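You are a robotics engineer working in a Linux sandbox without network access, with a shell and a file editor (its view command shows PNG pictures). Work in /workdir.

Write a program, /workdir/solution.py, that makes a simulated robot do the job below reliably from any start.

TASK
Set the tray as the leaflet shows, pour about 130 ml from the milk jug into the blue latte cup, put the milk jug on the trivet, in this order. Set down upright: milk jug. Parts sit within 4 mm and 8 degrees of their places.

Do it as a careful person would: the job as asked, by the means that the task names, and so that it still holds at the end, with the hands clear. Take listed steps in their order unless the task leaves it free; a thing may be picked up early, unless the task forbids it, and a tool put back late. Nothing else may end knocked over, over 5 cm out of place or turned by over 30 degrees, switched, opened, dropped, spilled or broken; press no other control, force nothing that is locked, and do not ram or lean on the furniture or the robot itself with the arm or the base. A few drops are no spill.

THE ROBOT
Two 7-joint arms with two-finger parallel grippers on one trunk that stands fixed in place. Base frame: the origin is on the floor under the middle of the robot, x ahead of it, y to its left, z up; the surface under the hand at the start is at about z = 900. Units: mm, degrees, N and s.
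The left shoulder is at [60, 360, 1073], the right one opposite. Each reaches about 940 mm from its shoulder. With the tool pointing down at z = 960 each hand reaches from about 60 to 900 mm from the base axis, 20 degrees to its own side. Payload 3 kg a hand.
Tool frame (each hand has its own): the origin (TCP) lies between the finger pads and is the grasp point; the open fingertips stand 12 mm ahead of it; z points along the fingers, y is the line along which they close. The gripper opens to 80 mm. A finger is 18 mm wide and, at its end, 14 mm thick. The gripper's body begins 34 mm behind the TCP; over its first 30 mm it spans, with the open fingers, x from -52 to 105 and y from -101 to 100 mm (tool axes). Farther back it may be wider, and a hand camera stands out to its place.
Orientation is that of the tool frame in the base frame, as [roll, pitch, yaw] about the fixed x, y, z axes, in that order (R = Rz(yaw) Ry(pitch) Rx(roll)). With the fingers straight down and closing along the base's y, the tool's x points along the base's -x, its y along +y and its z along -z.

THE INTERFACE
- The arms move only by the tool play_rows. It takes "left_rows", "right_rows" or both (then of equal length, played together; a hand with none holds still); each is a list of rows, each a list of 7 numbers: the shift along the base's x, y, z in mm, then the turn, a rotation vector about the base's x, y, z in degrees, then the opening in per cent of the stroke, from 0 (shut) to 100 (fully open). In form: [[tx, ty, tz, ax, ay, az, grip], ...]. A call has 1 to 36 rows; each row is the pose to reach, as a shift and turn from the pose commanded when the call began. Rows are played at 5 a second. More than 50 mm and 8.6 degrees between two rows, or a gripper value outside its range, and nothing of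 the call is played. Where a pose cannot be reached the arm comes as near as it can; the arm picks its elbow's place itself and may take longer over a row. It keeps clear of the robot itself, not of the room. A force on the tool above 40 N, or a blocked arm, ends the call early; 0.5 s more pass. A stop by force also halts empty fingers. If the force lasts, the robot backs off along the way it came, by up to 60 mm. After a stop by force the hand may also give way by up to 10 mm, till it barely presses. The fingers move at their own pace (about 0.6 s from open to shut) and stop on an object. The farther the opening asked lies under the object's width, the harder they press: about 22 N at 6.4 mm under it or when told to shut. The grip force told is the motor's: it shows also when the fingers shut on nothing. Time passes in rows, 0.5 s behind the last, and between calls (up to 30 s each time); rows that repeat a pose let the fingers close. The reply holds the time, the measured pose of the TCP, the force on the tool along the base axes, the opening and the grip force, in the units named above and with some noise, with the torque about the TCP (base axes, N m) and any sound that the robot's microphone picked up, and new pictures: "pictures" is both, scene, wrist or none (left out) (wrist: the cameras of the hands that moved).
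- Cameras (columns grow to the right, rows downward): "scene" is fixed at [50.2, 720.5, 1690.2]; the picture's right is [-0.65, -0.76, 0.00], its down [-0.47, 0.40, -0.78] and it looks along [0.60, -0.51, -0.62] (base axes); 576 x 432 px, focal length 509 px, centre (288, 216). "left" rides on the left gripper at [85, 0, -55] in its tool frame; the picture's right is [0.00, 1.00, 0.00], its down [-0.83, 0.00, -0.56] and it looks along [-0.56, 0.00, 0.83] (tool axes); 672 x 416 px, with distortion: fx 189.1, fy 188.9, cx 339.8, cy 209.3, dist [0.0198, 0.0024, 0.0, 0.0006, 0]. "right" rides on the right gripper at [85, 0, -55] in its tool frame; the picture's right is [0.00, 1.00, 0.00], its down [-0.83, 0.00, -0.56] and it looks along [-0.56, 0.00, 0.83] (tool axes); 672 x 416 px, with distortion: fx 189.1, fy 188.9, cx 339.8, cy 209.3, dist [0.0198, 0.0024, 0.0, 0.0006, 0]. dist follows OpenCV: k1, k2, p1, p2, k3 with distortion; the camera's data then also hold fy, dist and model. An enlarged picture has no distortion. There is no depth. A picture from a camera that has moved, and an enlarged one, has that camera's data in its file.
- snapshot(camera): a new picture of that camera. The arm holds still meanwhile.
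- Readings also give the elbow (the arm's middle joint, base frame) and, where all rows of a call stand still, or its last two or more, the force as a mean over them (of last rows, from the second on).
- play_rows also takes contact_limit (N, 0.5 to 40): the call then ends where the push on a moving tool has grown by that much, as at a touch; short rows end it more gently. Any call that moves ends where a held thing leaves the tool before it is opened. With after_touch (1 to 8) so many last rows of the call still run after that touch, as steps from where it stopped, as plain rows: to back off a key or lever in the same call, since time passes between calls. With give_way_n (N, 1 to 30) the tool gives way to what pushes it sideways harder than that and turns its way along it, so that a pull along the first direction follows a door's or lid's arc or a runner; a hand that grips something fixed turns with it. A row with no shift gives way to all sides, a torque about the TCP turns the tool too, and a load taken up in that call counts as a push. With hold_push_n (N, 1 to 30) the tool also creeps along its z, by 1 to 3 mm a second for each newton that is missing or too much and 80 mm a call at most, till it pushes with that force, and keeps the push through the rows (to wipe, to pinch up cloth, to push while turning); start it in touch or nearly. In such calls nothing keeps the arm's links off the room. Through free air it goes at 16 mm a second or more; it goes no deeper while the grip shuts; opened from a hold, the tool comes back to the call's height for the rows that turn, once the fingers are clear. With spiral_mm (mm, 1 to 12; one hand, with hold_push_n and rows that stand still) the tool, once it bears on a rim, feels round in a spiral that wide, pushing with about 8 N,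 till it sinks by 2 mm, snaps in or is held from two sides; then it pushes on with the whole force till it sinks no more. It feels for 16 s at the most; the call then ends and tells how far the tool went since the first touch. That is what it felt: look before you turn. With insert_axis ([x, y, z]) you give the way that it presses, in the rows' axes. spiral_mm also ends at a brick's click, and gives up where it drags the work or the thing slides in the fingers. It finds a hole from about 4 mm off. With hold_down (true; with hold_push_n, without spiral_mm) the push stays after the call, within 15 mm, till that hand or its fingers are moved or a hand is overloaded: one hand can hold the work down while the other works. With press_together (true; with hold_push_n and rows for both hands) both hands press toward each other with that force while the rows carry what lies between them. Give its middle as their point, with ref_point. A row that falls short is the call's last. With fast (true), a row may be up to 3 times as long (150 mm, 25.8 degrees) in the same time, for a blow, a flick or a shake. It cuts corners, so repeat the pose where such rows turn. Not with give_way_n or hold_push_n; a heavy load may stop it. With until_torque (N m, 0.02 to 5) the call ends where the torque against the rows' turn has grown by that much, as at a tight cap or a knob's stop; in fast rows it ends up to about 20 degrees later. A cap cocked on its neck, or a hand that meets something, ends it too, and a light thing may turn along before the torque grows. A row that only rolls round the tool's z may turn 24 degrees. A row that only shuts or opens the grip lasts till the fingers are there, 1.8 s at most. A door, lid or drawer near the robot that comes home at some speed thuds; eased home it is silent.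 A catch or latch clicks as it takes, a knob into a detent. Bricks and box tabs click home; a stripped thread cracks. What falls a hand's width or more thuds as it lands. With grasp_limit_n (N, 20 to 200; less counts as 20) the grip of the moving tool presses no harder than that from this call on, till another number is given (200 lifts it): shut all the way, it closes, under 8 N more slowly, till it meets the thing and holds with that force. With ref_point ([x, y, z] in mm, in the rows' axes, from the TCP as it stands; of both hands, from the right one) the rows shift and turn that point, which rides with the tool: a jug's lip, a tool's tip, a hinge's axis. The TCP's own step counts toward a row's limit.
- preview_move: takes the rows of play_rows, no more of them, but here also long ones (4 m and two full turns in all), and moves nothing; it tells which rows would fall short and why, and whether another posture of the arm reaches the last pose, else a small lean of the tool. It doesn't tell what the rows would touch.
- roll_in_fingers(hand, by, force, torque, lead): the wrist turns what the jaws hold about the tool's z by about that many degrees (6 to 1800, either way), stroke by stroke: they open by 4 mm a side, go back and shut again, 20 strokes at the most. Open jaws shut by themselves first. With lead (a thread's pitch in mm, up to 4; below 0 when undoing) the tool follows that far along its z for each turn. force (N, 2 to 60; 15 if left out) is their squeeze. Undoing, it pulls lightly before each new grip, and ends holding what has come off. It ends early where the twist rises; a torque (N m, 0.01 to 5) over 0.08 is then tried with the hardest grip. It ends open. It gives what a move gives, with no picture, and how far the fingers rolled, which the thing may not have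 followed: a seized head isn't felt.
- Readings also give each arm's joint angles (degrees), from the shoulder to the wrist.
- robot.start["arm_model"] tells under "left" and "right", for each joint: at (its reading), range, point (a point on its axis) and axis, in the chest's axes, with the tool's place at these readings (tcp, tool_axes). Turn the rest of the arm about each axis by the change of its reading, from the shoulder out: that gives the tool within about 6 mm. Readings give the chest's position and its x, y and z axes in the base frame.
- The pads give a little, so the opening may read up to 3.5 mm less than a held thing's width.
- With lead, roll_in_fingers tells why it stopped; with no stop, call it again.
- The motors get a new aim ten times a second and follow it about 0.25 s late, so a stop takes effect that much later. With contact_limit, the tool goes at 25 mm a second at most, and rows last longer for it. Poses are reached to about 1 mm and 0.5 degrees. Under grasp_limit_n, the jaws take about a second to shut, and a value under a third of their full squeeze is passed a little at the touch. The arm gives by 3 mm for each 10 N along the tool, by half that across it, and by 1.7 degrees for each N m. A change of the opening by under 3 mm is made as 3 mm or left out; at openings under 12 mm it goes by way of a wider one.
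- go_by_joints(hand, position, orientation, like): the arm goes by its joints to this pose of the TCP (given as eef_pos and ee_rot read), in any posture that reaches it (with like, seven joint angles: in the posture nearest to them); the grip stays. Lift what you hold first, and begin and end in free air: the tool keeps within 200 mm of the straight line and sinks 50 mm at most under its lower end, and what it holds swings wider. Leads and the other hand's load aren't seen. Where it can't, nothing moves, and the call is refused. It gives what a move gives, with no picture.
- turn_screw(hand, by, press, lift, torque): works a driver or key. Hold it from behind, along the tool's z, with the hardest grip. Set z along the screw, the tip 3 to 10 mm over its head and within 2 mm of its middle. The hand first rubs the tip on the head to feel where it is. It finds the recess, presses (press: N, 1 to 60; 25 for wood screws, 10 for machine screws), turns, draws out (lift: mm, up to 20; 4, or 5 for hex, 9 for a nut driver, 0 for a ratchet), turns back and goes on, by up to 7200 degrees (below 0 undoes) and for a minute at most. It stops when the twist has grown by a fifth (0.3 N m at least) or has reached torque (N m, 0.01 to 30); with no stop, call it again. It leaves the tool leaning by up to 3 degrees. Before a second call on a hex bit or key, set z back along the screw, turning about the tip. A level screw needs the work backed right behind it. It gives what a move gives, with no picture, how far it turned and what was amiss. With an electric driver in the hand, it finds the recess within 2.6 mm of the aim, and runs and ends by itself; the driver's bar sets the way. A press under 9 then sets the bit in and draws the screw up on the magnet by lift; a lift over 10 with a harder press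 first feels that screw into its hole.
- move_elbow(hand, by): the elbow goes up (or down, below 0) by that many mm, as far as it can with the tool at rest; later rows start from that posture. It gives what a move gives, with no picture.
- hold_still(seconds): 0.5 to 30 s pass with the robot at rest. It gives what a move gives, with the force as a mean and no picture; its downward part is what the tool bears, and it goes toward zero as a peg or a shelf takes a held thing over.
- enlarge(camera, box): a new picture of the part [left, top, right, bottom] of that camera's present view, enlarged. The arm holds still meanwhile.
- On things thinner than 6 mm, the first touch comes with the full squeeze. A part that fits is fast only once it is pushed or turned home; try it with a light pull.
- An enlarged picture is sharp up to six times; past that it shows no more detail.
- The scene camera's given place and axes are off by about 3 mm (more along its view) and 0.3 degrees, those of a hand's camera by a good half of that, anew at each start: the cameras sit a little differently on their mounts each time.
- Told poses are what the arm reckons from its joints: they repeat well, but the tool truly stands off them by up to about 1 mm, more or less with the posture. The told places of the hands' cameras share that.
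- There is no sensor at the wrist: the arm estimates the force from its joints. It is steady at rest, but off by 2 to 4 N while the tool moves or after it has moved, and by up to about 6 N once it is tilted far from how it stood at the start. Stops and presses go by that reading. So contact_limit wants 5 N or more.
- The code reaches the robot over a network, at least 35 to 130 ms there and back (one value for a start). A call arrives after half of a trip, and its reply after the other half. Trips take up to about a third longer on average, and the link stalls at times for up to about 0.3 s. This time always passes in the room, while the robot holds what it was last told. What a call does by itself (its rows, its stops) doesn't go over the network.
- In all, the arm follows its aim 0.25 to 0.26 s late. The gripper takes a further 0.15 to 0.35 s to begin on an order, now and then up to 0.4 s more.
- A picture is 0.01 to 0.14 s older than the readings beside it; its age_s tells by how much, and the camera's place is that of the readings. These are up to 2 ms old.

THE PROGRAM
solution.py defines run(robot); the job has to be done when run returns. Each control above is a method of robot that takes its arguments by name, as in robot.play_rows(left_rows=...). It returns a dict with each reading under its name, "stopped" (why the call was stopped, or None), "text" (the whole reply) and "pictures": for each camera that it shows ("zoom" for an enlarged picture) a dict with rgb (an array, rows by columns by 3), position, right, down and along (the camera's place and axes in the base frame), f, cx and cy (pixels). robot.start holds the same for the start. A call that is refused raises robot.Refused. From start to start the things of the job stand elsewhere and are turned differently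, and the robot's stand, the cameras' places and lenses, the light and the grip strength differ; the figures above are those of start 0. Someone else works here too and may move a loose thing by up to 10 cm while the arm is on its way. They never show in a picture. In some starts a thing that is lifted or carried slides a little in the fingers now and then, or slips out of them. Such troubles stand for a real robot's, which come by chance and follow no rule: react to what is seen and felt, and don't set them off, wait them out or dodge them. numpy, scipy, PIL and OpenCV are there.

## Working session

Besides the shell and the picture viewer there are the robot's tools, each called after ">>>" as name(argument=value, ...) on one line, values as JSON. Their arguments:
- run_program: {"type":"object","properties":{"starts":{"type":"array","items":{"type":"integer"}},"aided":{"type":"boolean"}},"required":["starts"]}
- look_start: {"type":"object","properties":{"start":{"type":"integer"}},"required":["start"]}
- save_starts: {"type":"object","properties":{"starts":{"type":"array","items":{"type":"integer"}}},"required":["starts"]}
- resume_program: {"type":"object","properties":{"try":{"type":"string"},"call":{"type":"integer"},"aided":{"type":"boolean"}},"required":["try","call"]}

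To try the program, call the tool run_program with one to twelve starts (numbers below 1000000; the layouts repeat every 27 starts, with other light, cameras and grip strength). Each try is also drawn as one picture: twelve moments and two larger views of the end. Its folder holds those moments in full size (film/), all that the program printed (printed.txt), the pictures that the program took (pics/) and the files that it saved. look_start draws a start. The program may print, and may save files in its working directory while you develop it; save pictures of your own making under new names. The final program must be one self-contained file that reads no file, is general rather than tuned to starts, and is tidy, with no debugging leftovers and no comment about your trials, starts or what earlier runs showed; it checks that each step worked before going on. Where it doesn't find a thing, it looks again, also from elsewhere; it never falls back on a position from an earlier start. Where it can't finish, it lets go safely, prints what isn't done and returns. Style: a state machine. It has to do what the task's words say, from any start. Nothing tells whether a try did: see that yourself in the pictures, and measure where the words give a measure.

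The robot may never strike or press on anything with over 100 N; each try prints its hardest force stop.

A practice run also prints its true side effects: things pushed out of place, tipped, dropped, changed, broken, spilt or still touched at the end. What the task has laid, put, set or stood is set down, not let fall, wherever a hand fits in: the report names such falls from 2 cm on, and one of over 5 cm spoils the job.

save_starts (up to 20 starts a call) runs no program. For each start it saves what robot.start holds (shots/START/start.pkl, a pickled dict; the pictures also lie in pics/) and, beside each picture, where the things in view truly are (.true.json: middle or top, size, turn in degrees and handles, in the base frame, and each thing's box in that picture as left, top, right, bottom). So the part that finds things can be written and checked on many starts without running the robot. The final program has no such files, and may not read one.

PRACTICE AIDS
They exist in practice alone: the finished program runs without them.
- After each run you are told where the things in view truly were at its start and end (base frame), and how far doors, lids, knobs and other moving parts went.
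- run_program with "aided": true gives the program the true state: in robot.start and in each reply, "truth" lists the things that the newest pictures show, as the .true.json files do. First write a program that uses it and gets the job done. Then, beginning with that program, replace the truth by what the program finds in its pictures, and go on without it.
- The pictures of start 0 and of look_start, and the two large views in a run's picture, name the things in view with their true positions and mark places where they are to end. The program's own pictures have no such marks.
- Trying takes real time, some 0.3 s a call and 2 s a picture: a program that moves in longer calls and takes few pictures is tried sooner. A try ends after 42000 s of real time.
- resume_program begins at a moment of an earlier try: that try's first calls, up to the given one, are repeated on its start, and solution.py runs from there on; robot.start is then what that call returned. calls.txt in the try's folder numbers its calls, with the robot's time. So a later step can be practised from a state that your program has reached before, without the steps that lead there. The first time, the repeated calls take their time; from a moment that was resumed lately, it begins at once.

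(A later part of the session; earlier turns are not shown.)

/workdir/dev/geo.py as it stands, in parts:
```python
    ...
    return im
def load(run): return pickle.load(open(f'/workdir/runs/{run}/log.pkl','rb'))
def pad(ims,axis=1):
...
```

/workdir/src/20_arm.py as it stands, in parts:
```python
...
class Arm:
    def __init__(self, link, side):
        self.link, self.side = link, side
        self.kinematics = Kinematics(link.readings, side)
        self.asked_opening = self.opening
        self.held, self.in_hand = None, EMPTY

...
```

```bash
cd /workdir && cat dev/x0.py dev/x1.py dev/x2.py dev/x3.py
```

```text
# dev base: truth + logging
import pickle
np.set_printoptions(precision=1,suppress=True,linewidth=200)
SIZE_Z={TRAY:16,BOARD:19,TRIVET:8,SAUCER:21,BISCUIT_DISH:22,SUGAR_DISH:19,BISCUIT:19,SUGAR:16,SPOON:8,CUP:65,JUG:110}
OFFX={CUP:17.5,JUG:9}
def true_pose(t,lean_dir=None):
    n=t['name']; T=frame(t['centre'])
    tilt=t['tilt'] if n!=SUGAR else abs(wrapped(t['tilt'],90))
    if tilt>1 and lean_dir is not None: T=T@turn(np.cross(UP,lean_dir)*tilt)
    return T@rz(t['yaw'])@shift(-OFFX.get(n,0),0,-SIZE_Z[n]/2)
ARM_MODEL={'left': {'at': [10.01, -13.76, 8.97, 93.08, 2.16, 100.48, 19.12], 'range': [[-164.0, 164.0], [-99.0, 99.0], [-164.0, 164.0], [6.0, 174.0], [-164.0, 164.0], [-33.0, 179.0], [-209.0, 119.0]], 'point': [[60.0, 360.0, 0.0], [60.0, 360.0, 0.0], [-14.0, 373.1, 306.9], [61.7, 346.6, 326.3], [403.1, 224.9, 477.4], [403.1, 224.9, 477.4], [486.3, 196.1, 370.5]], 'axis': [[0.0, 0.0, -1.0], [0.1739, 0.9848, 0.0], [0.2343, -0.0414, -0.9713], [0.3209, 0.9464, 0.0371], [-0.9289, 0.3221, -0.1824], [0.3276, 0.9448, 0.0], [-0.0005, 0.0001, 1.0]], 'slides': [False, False, False, False, False, False, False], 'tcp': [486.4, 196.1, 270.5], 'tool_axes': [[-1.0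, 0.0001, -0.0005], [0.0001, 1.0, -0.0001], [0.0005, -0.0001, -1.0]]}, 'right': {'at': [2.89, -7.69, -0.94, 93.46, -0.13, 94.25, 1.96], 'range': [[-164.0, 164.0], [-99.0, 99.0], [-164.0, 164.0], [6.0, 174.0], [-164.0, 164.0], [-33.0, 179.0], [-209.0, 119.0]], 'point': [[60.0, -360.0, 0.0], [60.0, -360.0, 0.0], [17.8, -362.1, 313.2], [99.5, -359.4, 324.2], [476.1, -346.7, 434.8], [476.1, -346.7, 434.8], [564.0, -343.8, 327.8]], 'axis': [[0.0, 0.0, 1.0], [-0.0504, 0.9987, 0.0], [-0.1337, -0.0067, 0.991], [-0.0341, 0.9994, 0.0022], [0.9967, 0.0339, 0.0739], [-0.034, 0.9994, -0.0001], [-0.0002, -0.0001, -1.0]], 'slides': [False, False, False, False, False, False, False], 'tcp': [564.0, -343.8, 227.8], 'tool_axes': [[-1.0, 0.0002, 0.0002], [0.0002, 1.0, -0.0001], [-0.0002, -0.0001, -1.0]]}}
class DevLink(Link):
    def __init__(s,robot):
        super().__init__(robot); s.readings.setdefault('arm_model',ARM_MODEL); s.T={}; s.log=[]; s.n=0; s.tag=''; s.note(robot.start)
    def note(s,r):
        tr=r.get('truth')
        if tr:
            for t in (tr['things'] if isinstance(tr,dict) else tr): s.T[t['name']]=t
    def call(s,name,**a):
        r=super().call(name,**a); s.n+=1; s.note(r)
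        if name in('snapshot','enlarge'):
            k='zoom' if name=='enlarge' else a['camera']
            s.log.append(dict(pic={**r['pictures'][k],'rgb':None,'png':cv2.imencode('.png',r['pictures'][k]['rgb'])[1]} if r['pictures'][k] else None,hand=a['camera'],tag=s.tag,truth=r.get('truth'),call=s.n,state={k:v for k,v in s.readings.items() if k not in('pictures','truth','text','arm_model')}))
        return r
    def save(s): pickle.dump(s.log,open('log.pkl','wb'))
def st(a): return f"t={a.link.readings['time_s']} n={a.link.n} p={a.reading('eef_pos')} F={a.reading('contact_force')} M={a.reading('moment')} o={a.opening} g={a.reading('grip_force')} q={a.joints.round()}"
def tr(link,n):
    t=link.T[n]; return f"{n} {t['centre']} yaw {t['yaw']} tilt {t['tilt']} z {t['foot_top_z']}"
CAM=frame((85,0,-55),np.array([[0,1,0],[-0.827,0,-0.562],[-0.562,0,0.827]]).T)
def zoom(arm,P,half,tag=''):
    link=arm.link; link.tag=tag; k=link.robot.start['pictures'].get(arm.side,dict(f=189.1,cx=339.8,cy=209.3,dist=[.0198,.0024]))
    q=apply(inverse(arm.pose@CAM),vec(P)[None])[0]; x,y=q[0]/q[2],q[1]/q[2]; r2=x*x+y*y
    d=k.get('dist',[0,0]); g=1+d[0]*r2+d[1]*r2*r2; H,W=416,672
    u,v=k['cx']+k['f']*x*g,k['cy']+k['f']*y*g; hh=min(H/2,max(H/12,k['f']*half/q[2]*np.sqrt(1+r2))); hw=hh*W/H
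    u=np.clip(u,hw,W-hw); v=np.clip(v,hh,H-hh)
    return link.call('enlarge',camera=arm.side,box=[int(u-hw),int(v-hh),int(u+hw),int(v+hh)])
def snap(arm,tag=''):
    arm.link.tag=tag; return arm.link.call('snapshot',camera=arm.side)
def run(robot):
    link=DevLink(robot)
    try: main(link)
    finally: link.save()
_kc=crowding; WHY=[]
def crowding(solids,points,radius=0.0):
    c=_kc(solids,points,radius)
    if np.isinf(c):
        for s in solids:
            if np.isinf(_kc([s],points,radius)):
                g=s.gap(points).min(1)-radius; WHY.append(f"r{radius} solid {place_of(s.pose).round()} {s.half.round()} ends {g[0]:.0f} {g[-1]:.0f} min {g.min():.0f}@{g.argmin()}"); break
    return c
def about(point,motion): return frame(point)@motion@frame(-vec(point))
class X:
    def __init__(s,link):
        s.link=link; s.arms={h:Arm(link,h) for h in('left','right')}; s.P={}
        s.refresh()
        j=link.T[JUG]['centre']; s.machine=shift(j[0]+137,j[1]+188,900)
    def refresh(s,*names):
        T=s.link.T
        if BOARD in T and BOARD not in s.P: s.P[BOARD]=true_pose(T[BOARD]); s.P[BOARD][2,3]=900
        if BOARD not in s.P and at(true_pose(T[SPOON]))[2]<915: s.P[BOARD]=true_pose(T[TRAY])@shift(375,40,0)
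        if BOARD not in s.P: s.P[BOARD]=true_pose(T[SPOON])@shift(41,82,0); s.P[BOARD][2,3]=900
        for n in names or SHAPES:
            if n==BOARD or n not in T: continue
            l=apply(inverse(s.P[BOARD]),vec(T[n]['centre'])[None])[0]; k=int(abs(l[1])-120>abs(l[0])-155)
            s.P[n]=true_pose(T[n],s.P[BOARD][:3,k]*np.sign(l[k]))
    def solids(s,arm,without=()):
        out=[box((-2000,2000),(-2000,2000),(0,900),1)]+[f.placed(s.machine) for f in FURNITURE]
        for n,P in s.P.items():
            if n not in without and n!=arm.held: out+=[q.placed(P,1 if n in(TRAY,BOARD) else 3) for q in SHAPES[n]]
        return out+[q for a in s.arms.values() if a is not arm for q in a.solids()]
    def go(s,arm,goal,pace=1,without=()):
        WHY.clear(); path=arm.route(goal,s.solids(arm,without))
        if path is None: raise Trouble('no route '+arm.side+str(place_of(arm.pose))+str(place_of(goal))+'\n     '.join(['']+WHY[:9]))
        arm.follow(path,pace)
    def park(s,arm):
        y=400 if arm.side=='left' else -430
        s.go(arm,shift(330,y,1270)@hand_axes(0,0,0))
    def choose(s,name,G,opening,targets,pref=0,arms=None,without=(),raise_=8):
        best=[]
        for arm in arms or s.arms.values():
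            skin=hand_skin(opening); picks=s.P[name]@G
            gap=clearance(s.solids(arm,(name,))[:-3],apply(picks,skin)); ok=np.where(gap>0)[0]
            if not len(ok): continue
            c,q=arm.rate(picks[ok]); c=c+(np.zeros(len(G))+pref)[ok]+0.5/(1+gap[ok])
            top=[i for i in np.argsort(c)[:40] if np.isfinite(c[i])]
            if not top: continue
            i,j=[g.astype(int) for g in grid(top,range(len(targets)))]
            places=targets[j]@G[ok[i]]
            gap2=clearance(s.solids(arm,(name,)+tuple(without))[:-3],apply(shift(z=raise_)@places,skin)); k=gap2>0; i,j,places,gap2=i[k],j[k],places[k],gap2[k]
            if not len(i): continue
            c2,q2=arm.rate(places,q[i],inverse(G[ok[i]])); tot=c[i]+c2+0.5/(1+gap2); b=np.argmin(tot)
            if np.isfinite(tot[b]): best.append((tot[b],arm,G[ok[i[b]]],targets[j[b]],q[i[b]],q2[b],gap[ok[i[b]]],gap2[b]))
        if not best: raise Trouble('no plan '+name)
        b=min(best,key=lambda b:b[0]); print(name,b[1].side,'cost %.2f'%b[0],b[4].round(),b[5].round(),'gaps %.1f %.1f'%b[6:],'tilts',tilt_of(s.P[name]@b[2]@EMPTY).round(),tilt_of(b[3]@b[2]@EMPTY).round())
        return b[1:4]
    def target(s,name):
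        base,T=LEAFLET[name]; P=upright(s.P[base]); return frame(place_of(P))@rz(yaw_of(s.P[TRAY]))@T
def across(z,spins,leans,back=PAD_MIDDLE):
    a,l=grid(spins,leans); return shift(z=z)@hand_axes(a,l)@shift(z=-back),np.abs(l)/100
SP=np.arange(0,360,15)
GR={BISCUIT_DISH:(*across(22,SP,(0,12,-12,24,-24,36,-36)),72),SUGAR_DISH:(*across(19,SP,(0,12,-12,24,-24,36,-36)),62),
    BISCUIT:(*across(6,SP,(0,12,-12,24,-24),FINGERTIP),48),SUGAR:(*across(10,(0,90,180,270),(0,12,-12,24,-24),FINGERTIP),30)}
g,c=across(3,(0,180),(0,12,-12),FINGERTIP); GR[SPOON]=(shift(x=3)@g,c,26)
SPINS={SUGAR:(0,90,180,270),SPOON:(0,),CUP:(0,)}
def small(x,name):
    G,pref,opening=GR[name]; link=x.link
    arm,g,tgt=x.choose(name,G,opening,x.target(name)@rz(vec(list(SPINS.get(name,np.arange(0,360,30))))),pref,without=(BISCUIT_DISH,SUGAR_DISH),raise_=15)
    for a in x.arms.values():
        if a is not arm: x.park(a)
    pick=x.P[name]@g; arm.asked_opening=opening
    x.go(arm,pick@shift(z=-45)); zoom(arm,at(x.P[name],z=10),75 if name==SPOON else 45,name+' before')
    arm.settle_at(pick@shift(z=-15)); t=arm.follow(pick,0.4,touch=8); arm.set_opening(0,4); print(' shut',t,st(arm))
    arm.held,arm.in_hand=name,inverse(arm.pose)@x.P[name]
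    arm.follow(shift(z=45)@arm.pose,0.5); zoom(arm,at(arm.pose@arm.in_hand,z=10),75 if name==SPOON else 45,name+' held'); print(' held',tr(link,name),'expected',at(arm.pose@arm.in_hand,z=SIZE_Z[name]/2),arm.opening)
    place=tgt@inverse(arm.in_hand)
    floor={BISCUIT:933,SUGAR:930}.get(name,916)+1
    up=max(0,floor-apply(place,hand_skin(arm.opening))[:,2].min()); place=shift(z=up)@place
    x.go(arm,shift(z=40)@place); zoom(arm,at(tgt,z=25),75,name+' hover')
    err=vec(link.T[name]['centre'])-at(arm.pose@arm.in_hand,z=SIZE_Z[name]/2); err[2]=0; place=frame(-err)@place
    arm.settle_at(shift(z=12)@place); t=arm.follow(place,0.3,touch=6); zoom(arm,at(tgt,z=10),45,name+' down'); print(' down up=%.1f'%up,t,st(arm),tr(link,name))
    arm.set_opening(arm.opening+10,3); arm.held,arm.in_hand=None,EMPTY
    arm.follow(arm.pose@shift(z=-50),0.5); zoom(arm,at(tgt,z=10),75 if name==SPOON else 45,name+' placed'); print(' placed',tr(link,name),'want',at(tgt,z=SIZE_Z[name]/2)); x.refresh(name,TRAY)
def saucer_grasp(roll): return shift(-70,0,19.5)@hand_axes(0,73,roll)
def wedged(g,w):
    normal=np.sign(g[...,2,1])[...,None]*g[...,:3,1]; tip=at(g,z=13)+1.5*normal; w=np.asarray(w,float)
    width=13*np.sin(np.radians(w))+3*np.cos(np.radians(w))
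    return frame(tip)@ry(w)@frame(-tip)@frame(-normal*((width-3)/2)[...,None])@g
def saucer(x):
    link=x.link; name=SAUCER
    a,r=grid(SP,(90,-90)); G=rz(a)@wedged(saucer_grasp(r),47+0*a)
    arm,g,tgt=x.choose(name,G,20,x.target(name)@rz(np.arange(0,360,15.)),raise_=6)
    i=np.argmin(np.abs(G-g).sum((1,2))); a,r=a[i],r[i]
    for o in x.arms.values():
        if o is not arm: x.park(o)
    rest=x.P[name]@rz(a); g0=saucer_grasp(r); tgt=tgt@rz(a)
    def arc(rest,steps): return np.array([rest@about((30,0,0),ry(th))@wedged(g0,max(0,73-t-th)) for th,t in steps])
    pick=arc(rest,[(0,26)])[0]; arm.asked_opening=20
    x.go(arm,pick@shift(z=-45)); zoom(arm,at(rest,z=15),85,'saucer before'); arm.settle_at(pick@shift(z=-20)); t=arm.follow(pick,0.4,touch=8); arm.set_opening(0,4); print(' shut',t,st(arm))
    arm.follow(arc(rest,[(7,33),(14,40),(22,46)]),0.3); arm.held,arm.in_hand=name,inverse(g0)
    arm.follow(shift(z=30)@arm.pose,0.5); zoom(arm,at(arm.pose@arm.in_hand,z=15),85,'saucer held'); print(' held',tr(link,name),'expected',at(arm.pose@arm.in_hand,z=10.5),arm.opening)
    x.go(arm,shift(z=35)@arc(tgt,[(22,51)])[0],0.7); snap(arm,'saucer hover')
    err=vec(link.T[name]['centre'])-at(arm.pose@arm.in_hand,z=10.5); print(' err',err); err[2]=0; tgt=frame(-err)@tgt@shift(-1,0,0.5)
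    arm.settle_at(shift(z=10)@arc(tgt,[(20,48)])[0]); arm.follow(arc(tgt,[(17,46),(11,40),(5,32)]),0.15); print(st(arm))
    for w in(14,19,24): arm.set_opening(w)
    arm.held,arm.in_hand=None,EMPTY; arm.follow(arm.pose@shift(z=-45),0.4); zoom(arm,at(tgt,z=15),85,'saucer placed'); print(' placed',tr(link,name),tr(link,TRAY)); x.refresh(name,TRAY); print(' want',place_of(x.target(name)))
def cup(x):
    link=x.link; name=CUP
    a,l,r=grid(np.r_[35:330:10],(0,12,-12,24,-24),(0,180))
    G=rz(a)@shift(47.2,0,58)@ry(10)@hand_axes(90,l,r)@shift(z=-PAD_MIDDLE)
    arm,g,tgt=x.choose(name,G,26,x.target(name)[None],np.abs(l)/100,raise_=0)
    for o in x.arms.values():
        if o is not arm: x.park(o)
    pick=x.P[name]@g; arm.asked_opening=26; print(' grasp at',bearing(place_of(g)))
    x.go(arm,pick@shift(z=-32)); zoom(arm,at(x.P[name],z=55),75,'cup before'); arm.follow(pick,0.4,touch=8); arm.set_opening(0,4); print(' shut',st(arm))
    arm.held,arm.in_hand=name,inverse(arm.pose)@x.P[name]
    arm.follow(shift(z=12)@arm.pose,0.2); snap(arm,'cup held'); print(' held',tr(link,name),'expected',at(arm.pose@arm.in_hand,17.5,0,32.5),arm.opening)
    place=tgt@inverse(arm.in_hand); x.go(arm,shift(z=25)@place,0.5); snap(arm,'cup hover'); print(' hover',tr(link,name),'expected',at(arm.pose@arm.in_hand,17.5,0,32.5),st(arm))
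    t=arm.follow(shift(z=-3)@place,0.2,touch=7); snap(arm,'cup down'); print(' down',t,tr(link,name),place_of(place),st(arm)); arm.set_opening(22,3); arm.held,arm.in_hand=None,EMPTY
    arm.follow(arm.pose@shift(z=-60),0.4); zoom(arm,at(tgt,z=50),90,'cup placed'); print(' placed',tr(link,name),'want',at(tgt,17.5,0,32.5),yaw_of(tgt),tr(link,SAUCER)); x.refresh(name,TRAY,SAUCER)
def main(link):
    x=X(link)
    saucer(x)
    for n in(BISCUIT_DISH,BISCUIT,SUGAR_DISH,SUGAR,SPOON): small(x,n)
    cup(x)
    for a in x.arms.values(): x.park(a)
    print('calls',link.n)
def jug_grasp(side): return shift(73,0,87)@hand_axes(-90*side,88,180)@shift(z=-9)
LIP=vec(-57.5,0,108)
def pour_pose(cup,heading,tilt,inside=25,gap=12):
    "jug pose; heading = pouring direction"
    J=rz(heading+180)@ry(-tilt)@frame(-LIP)
    base=at(cup,z=65)-(50-inside)*at(rz(heading),1)
    skin=np.concatenate([q.skin(8) for q in [disc(44,(0,40)),disc(42,(40,110)),box((-58,-41),(-3,3),(106,110)),box((-50,-41),(-6,6),(90,106))]])
    for h in np.arange(10,140,1.):
        P=frame(base+h*UP)@J
        if clearance([disc(50,(25,65)).placed(cup),disc(70,(0,15)).placed(cup)],apply(P,skin))>gap: return P
def look_from(x,arm,P,eye,rolls=np.arange(0,360,30.)):
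    z=unit(vec(P)-eye); a=unit(np.cross(z,(0.3,0.1,1))); C=frame(eye,np.array([a,np.cross(z,a),z]).T)
    r,p=grid(rolls,(0,-15,-30,8)); G=C@rz(r)@rx(-p)@inverse(CAM)
    gap=clearance(x.solids(arm)+[box((-220,70),(-200,75),(0,280)).placed(frame(place_of(x.P[CUP])))],apply(G,hand_skin(80))); G=G[gap>10]; c,q=arm.rate(G)
    for i in np.argsort(c)[:6]:
        try: x.go(arm,G[i]); print('look',c[i],st(arm)); return
        except Trouble as e: print(str(e)[:200])
def turn_jug(x):
    link=x.link
    l,r=grid((-20,0,20,40),(0,180)); G=shift(64,0,101)@hand_axes(180,l,r)@shift(z=-PAD_MIDDLE)
    tgt=frame(place_of(x.P[JUG]))@rz(vec([-178.]))
    arm,g,tgt=x.choose(JUG,G,40,tgt,np.abs(l)/200,raise_=0)
    pick=x.P[JUG]@g; arm.asked_opening=40; x.go(arm,pick@shift(z=-35)); snap(arm,'jug before'); arm.follow(pick,0.4,touch=8); arm.set_opening(0,4); print(' shut',st(arm))
    arm.follow(glide(x.P[JUG],tgt,12)@g,0.5); print(st(arm)); arm.set_opening(40,3); arm.follow(arm.pose@shift(z=-50),0.6); snap(arm,'jug turned'); print(tr(link,JUG),place_of(tgt)); x.refresh(JUG)
    if arm.side=='left': x.park(arm)
def take_jug(x):
    link=x.link; arm=x.arms['right']; g=jug_grasp(1); pick=x.P[JUG]@g; arm.asked_opening=16
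    x.go(arm,pick@shift(z=-45)); snap(arm,'jug pre'); print(st(arm)); arm.settle_at(pick@shift(z=-28)); t=arm.follow(pick,0.4,touch=7); arm.set_opening(0,4); print(' shut',t,st(arm)); snap(arm,'jug shut')
    arm.held,arm.in_hand=JUG,inverse(arm.pose)@x.P[JUG]
    arm.follow(shift(z=20)@arm.pose,0.15); snap(arm,'jug up'); print(tr(link,JUG),st(arm))
def main(link):
    for h in('left','right','scene'): link.call('snapshot',camera=h)
    print(list(link.T)); x=X(link); L,R=x.arms['left'],x.arms['right']
    cup=x.P[CUP]
    turn_jug(x); take_jug(x)
    look_from(x,L,at(cup,z=40),at(cup,z=40)+vec(20,125,260)); zoom(L,at(cup,z=45),65,'cup empty')
    hd=10; ih=inverse(R.in_hand)
    x.go(R,shift(z=10)@pour_pose(cup,hd,0)@ih,0.4); print(tr(link,JUG),st(R)); snap(R,'at cup'); snap(L,'at cup')
    R.follow(np.array([pour_pose(cup,hd,t)@ih for t in range(0,31,5)]),0.4)
    print('calls',link.n)
    for t in range(30,62,3):
        P=pour_pose(cup,hd,t); R.follow(P@ih,0.3); link.call('hold_still',seconds=1.0); zoom(L,at(cup,z=55),80,f'pour {t}'); snap(R,f'pour {t}'); print(t,'lip',at(P,*LIP),tr(link,JUG),st(R))
    link.call('hold_still',seconds=4); zoom(L,at(cup,z=55),80,f'wait')
    R.follow(np.array([pour_pose(cup,hd,t)@ih for t in range(55,-1,-5)]),0.5); snap(R,'after'); zoom(L,at(cup,z=45),65,'cup full')
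def ball(P,r): return vec(P)+np.concatenate([np.eye(3),-np.eye(3)])*r
def around(P,n,m): return np.concatenate([apply(P,Solid(q.pose,q.half+m,q.is_round).skin(40)) for q in SHAPES[n]])
def area(c,dx,dy,z=915): return np.stack(grid((c[0]-dx,c[0]+dx),(c[1]-dy,c[1]+dy),(z,)),-1)
def station(x,cam,eye,pts):
    arm=cam.arm
    for T in cam.stands(vec(eye),pts,x.solids(arm))[:5]:
        try: x.go(arm,T); print(arm.side,'eye',vec(eye),place_of(arm.pose@cam.mount),'tilt %.0f'%tilt_of(arm.pose@EMPTY),arm.joints.round()); return
        except Trouble as e: print(str(e)[:100])
    print('NO STATION',arm.side,eye)
def main(link):
    x=X(link); C={h:Camera(x.arms[h],link.robot.start['pictures'][h]) for h in('left','right')}; L,R=C['left'],C['right']
    def shot(c,pts,tag): link.tag=tag; return c.view(pts)
    def fingers(c): shot(c,apply(c.arm.pose,np.stack(grid((-12,12),(-68,68),(-12,18)),-1)),'fingers')
    x.go(L.arm,shift(400,300,1290)@EMPTY); x.go(R.arm,shift(400,-120,1290)@EMPTY)
    for c in(L,R): shot(c,area((560,170),260,330),'wide'); fingers(c)
    t=place_of(x.P[TRAY]); pts=area(t+vec(70,0,0),170,170)
    station(x,L,t+vec(-40,150,440),pts); station(x,R,t+vec(-40,-230,440),pts)
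    for c in(L,R):
        shot(c,around(x.P[TRAY],TRAY,15),TRAY); shot(c,area(t+vec(190,-10,0),110,200,950),'back'); fingers(c)
        for n in(CUP,JUG): shot(c,around(x.P[n],n,12),n)
    b=t+vec(40,-370,0); pts=area(b,170,210)
    station(x,R,b+vec(-110,-200,400),pts); station(x,L,b+vec(-110,200,400),pts)
    for c in(L,R):
        for dy in(-110,110): shot(c,area(b+vec(0,dy,0),190,135),'tile')
        shot(c,area(t+vec(290,-270,0),130,150),'tile3')
        for n in(SAUCER,BISCUIT_DISH,SUGAR_DISH,BISCUIT,SUGAR,SPOON,TRIVET): shot(c,around(x.P[n],n,12),n)
        fingers(c)
    link.tag='truth'
    print([(n,link.T[n]['centre']) for n in(BOARD,'power button','service leaflet') if n in link.T])
```

```bash
cd /workdir && sed -i 's/self.asked_opening = self.opening$/self.asked_opening = min(self.opening, FULL_OPENING)/' src/20_arm.py && cat > dev/logs.py <<'E'
import pickle,cv2,numpy as np,sys
def load(run):
    L=pickle.load(open(f'/workdir/runs/{run}/log.pkl','rb'))
    for e in L:
        p=e['pic']
        if p and p.get('rgb') is None: p['rgb']=cv2.imdecode(p['png'],1)
    return L
def sheet(imgs,cols,w=448,out='/workdir/tmp/a.png',labels=None):
    ims=[]
    for i,im in enumerate(imgs):
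        im=np.clip(im,0,255).astype(np.uint8)
        if im.ndim==2: im=np.dstack([im]*3)
        im=cv2.resize(im,(w,round(w*imgs[0].shape[0]/imgs[0].shape[1])),interpolation=cv2.INTER_AREA if im.shape[1]>w else cv2.INTER_LINEAR).copy()
        if labels: cv2.putText(im,str(labels[i]),(3,13),0,0.45,(255,255,0),1)
        ims.append(im)
    while len(ims)%cols: ims.append(0*ims[0])
    cv2.imwrite(out,np.vstack([np.hstack(ims[i:i+cols]) for i in range(0,len(ims),cols)])[...,::-1])
if __name__=='__main__':
    L=load(sys.argv[1]); idx=[int(a) for a in sys.argv[3:]]
    if not idx: print([(i,e['hand'][0],e['tag']) for i,e in enumerate(L)])
    else: sheet([L[i]['pic']['rgb'] for i in idx],int(sys.argv[2]),w=min(672,1800//int(sys.argv[2])),labels=[f"{i} {L[i]['hand']} {L[i]['tag']}" for i in idx])
E
python3 dev/logs.py 013_start1 3; python3 dev/logs.py 013_start1 3 0 2 4 5 7 8 14 15 16 25 26 27; cat runs/013_start1/printed.txt | head -20
```

```text
[(0, 'l', 'wide'), (1, 'l', 'fingers'), (2, 'r', 'wide'), (3, 'r', 'fingers'), (4, 'l', 'serving board'), (5, 'l', 'back'), (6, 'l', 'fingers'), (7, 'l', 'blue latte cup'), (8, 'l', 'milk jug'), (9, 'r', 'serving board'), (10, 'r', 'back'), (11, 'r', 'fingers'), (12, 'r', 'blue latte cup'), (13, 'r', 'milk jug'), (14, 'l', 'tile'), (15, 'l', 'tile'), (16, 'l', 'tile3'), (17, 'l', 'latte saucer'), (18, 'l', 'biscuit dish'), (19, 'l', 'sugar dish'), (20, 'l', 'almond biscuit'), (21, 'l', 'sugar lump'), (22, 'l', 'latte spoon'), (23, 'l', 'trivet'), (24, 'l', 'fingers'), (25, 'r', 'tile'), (26, 'r', 'tile'), (27, 'r', 'tile3'), (28, 'r', 'latte saucer'), (29, 'r', 'biscuit dish'), (30, 'r', 'sugar dish'), (31, 'r', 'almond biscuit'), (32, 'r', 'sugar lump'), (33, 'r', 'latte spoon'), (34, 'r', 'trivet'), (35, 'r', 'fingers')]
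left eye [ 511.  425. 1340.] [ 511.   425.1 1339.7] tilt 0 [ 18. -18. -12. 106.  -4.  92. -84.]
right eye [ 511.   45. 1340.] [ 510.5   44.9 1340.5] tilt 15 [ 28.  28.  10.  50.  10. 100.  38.]
right eye [ 481. -295. 1300.] [ 481.4 -295.6 1359.7] tilt 15 [  6.  -4.  -3.  89.  14. 101.   5.]
left eye [ 481.  105. 1300.] [ 480.1  104.  1359.8] tilt 0 [ 30.  -0.   9.  84.   0.  96. -51.]
[('crockery board', [580.0, -110.0, 909.0]), ('power button', [852.0, 374.0, 1192.0])]
```

View /workdir/tmp/a.png

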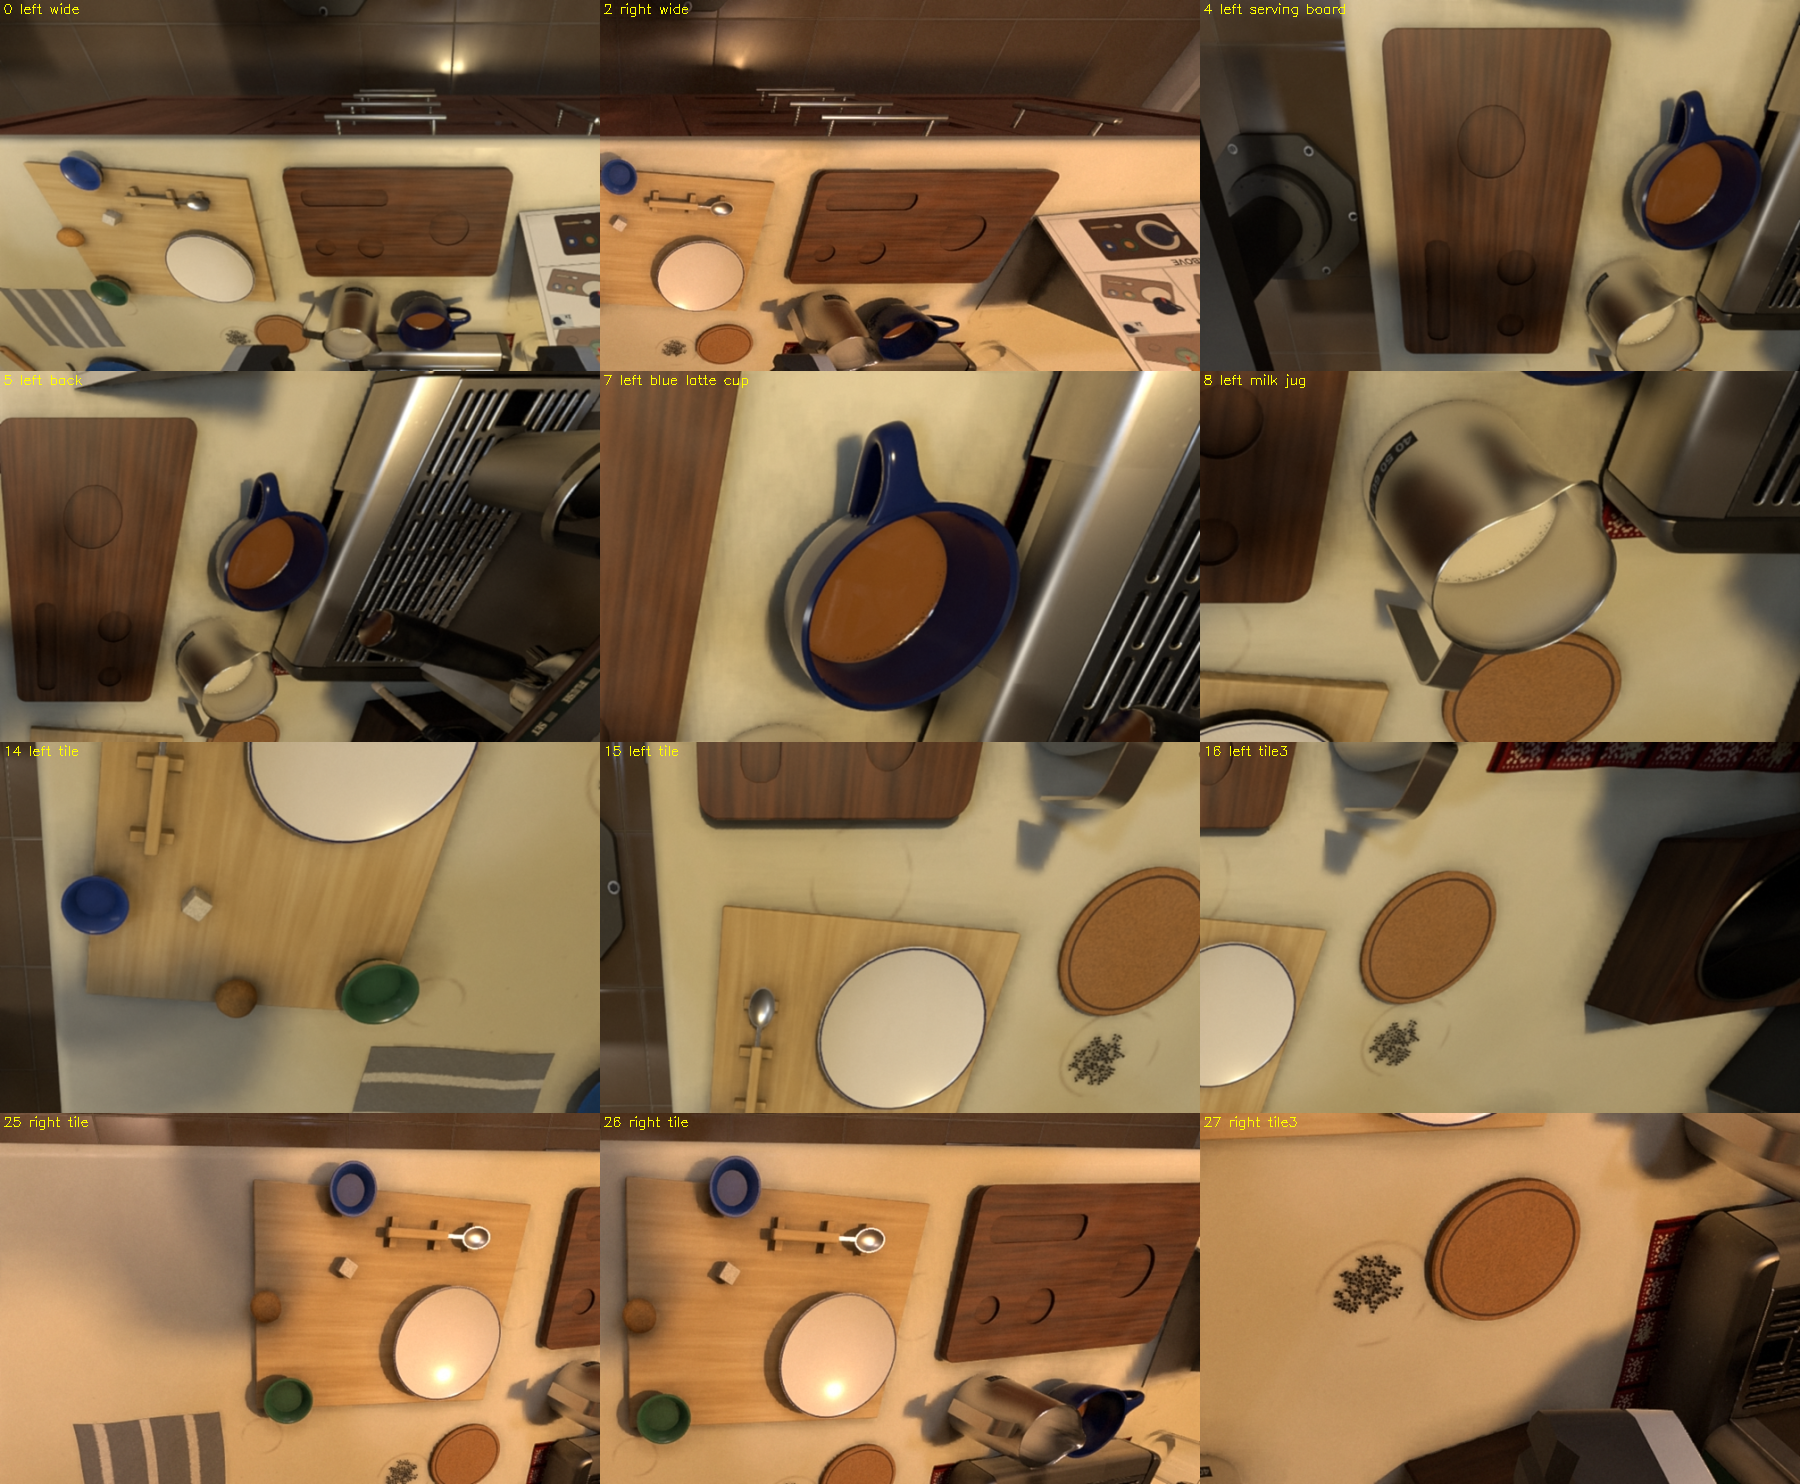

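```bash
cd /workdir && python3 dev/logs.py 013_start1 4 17 18 19 20 28 29 30 31 21 22 23 1 32 33 12 13
```

```text
(no output)
```

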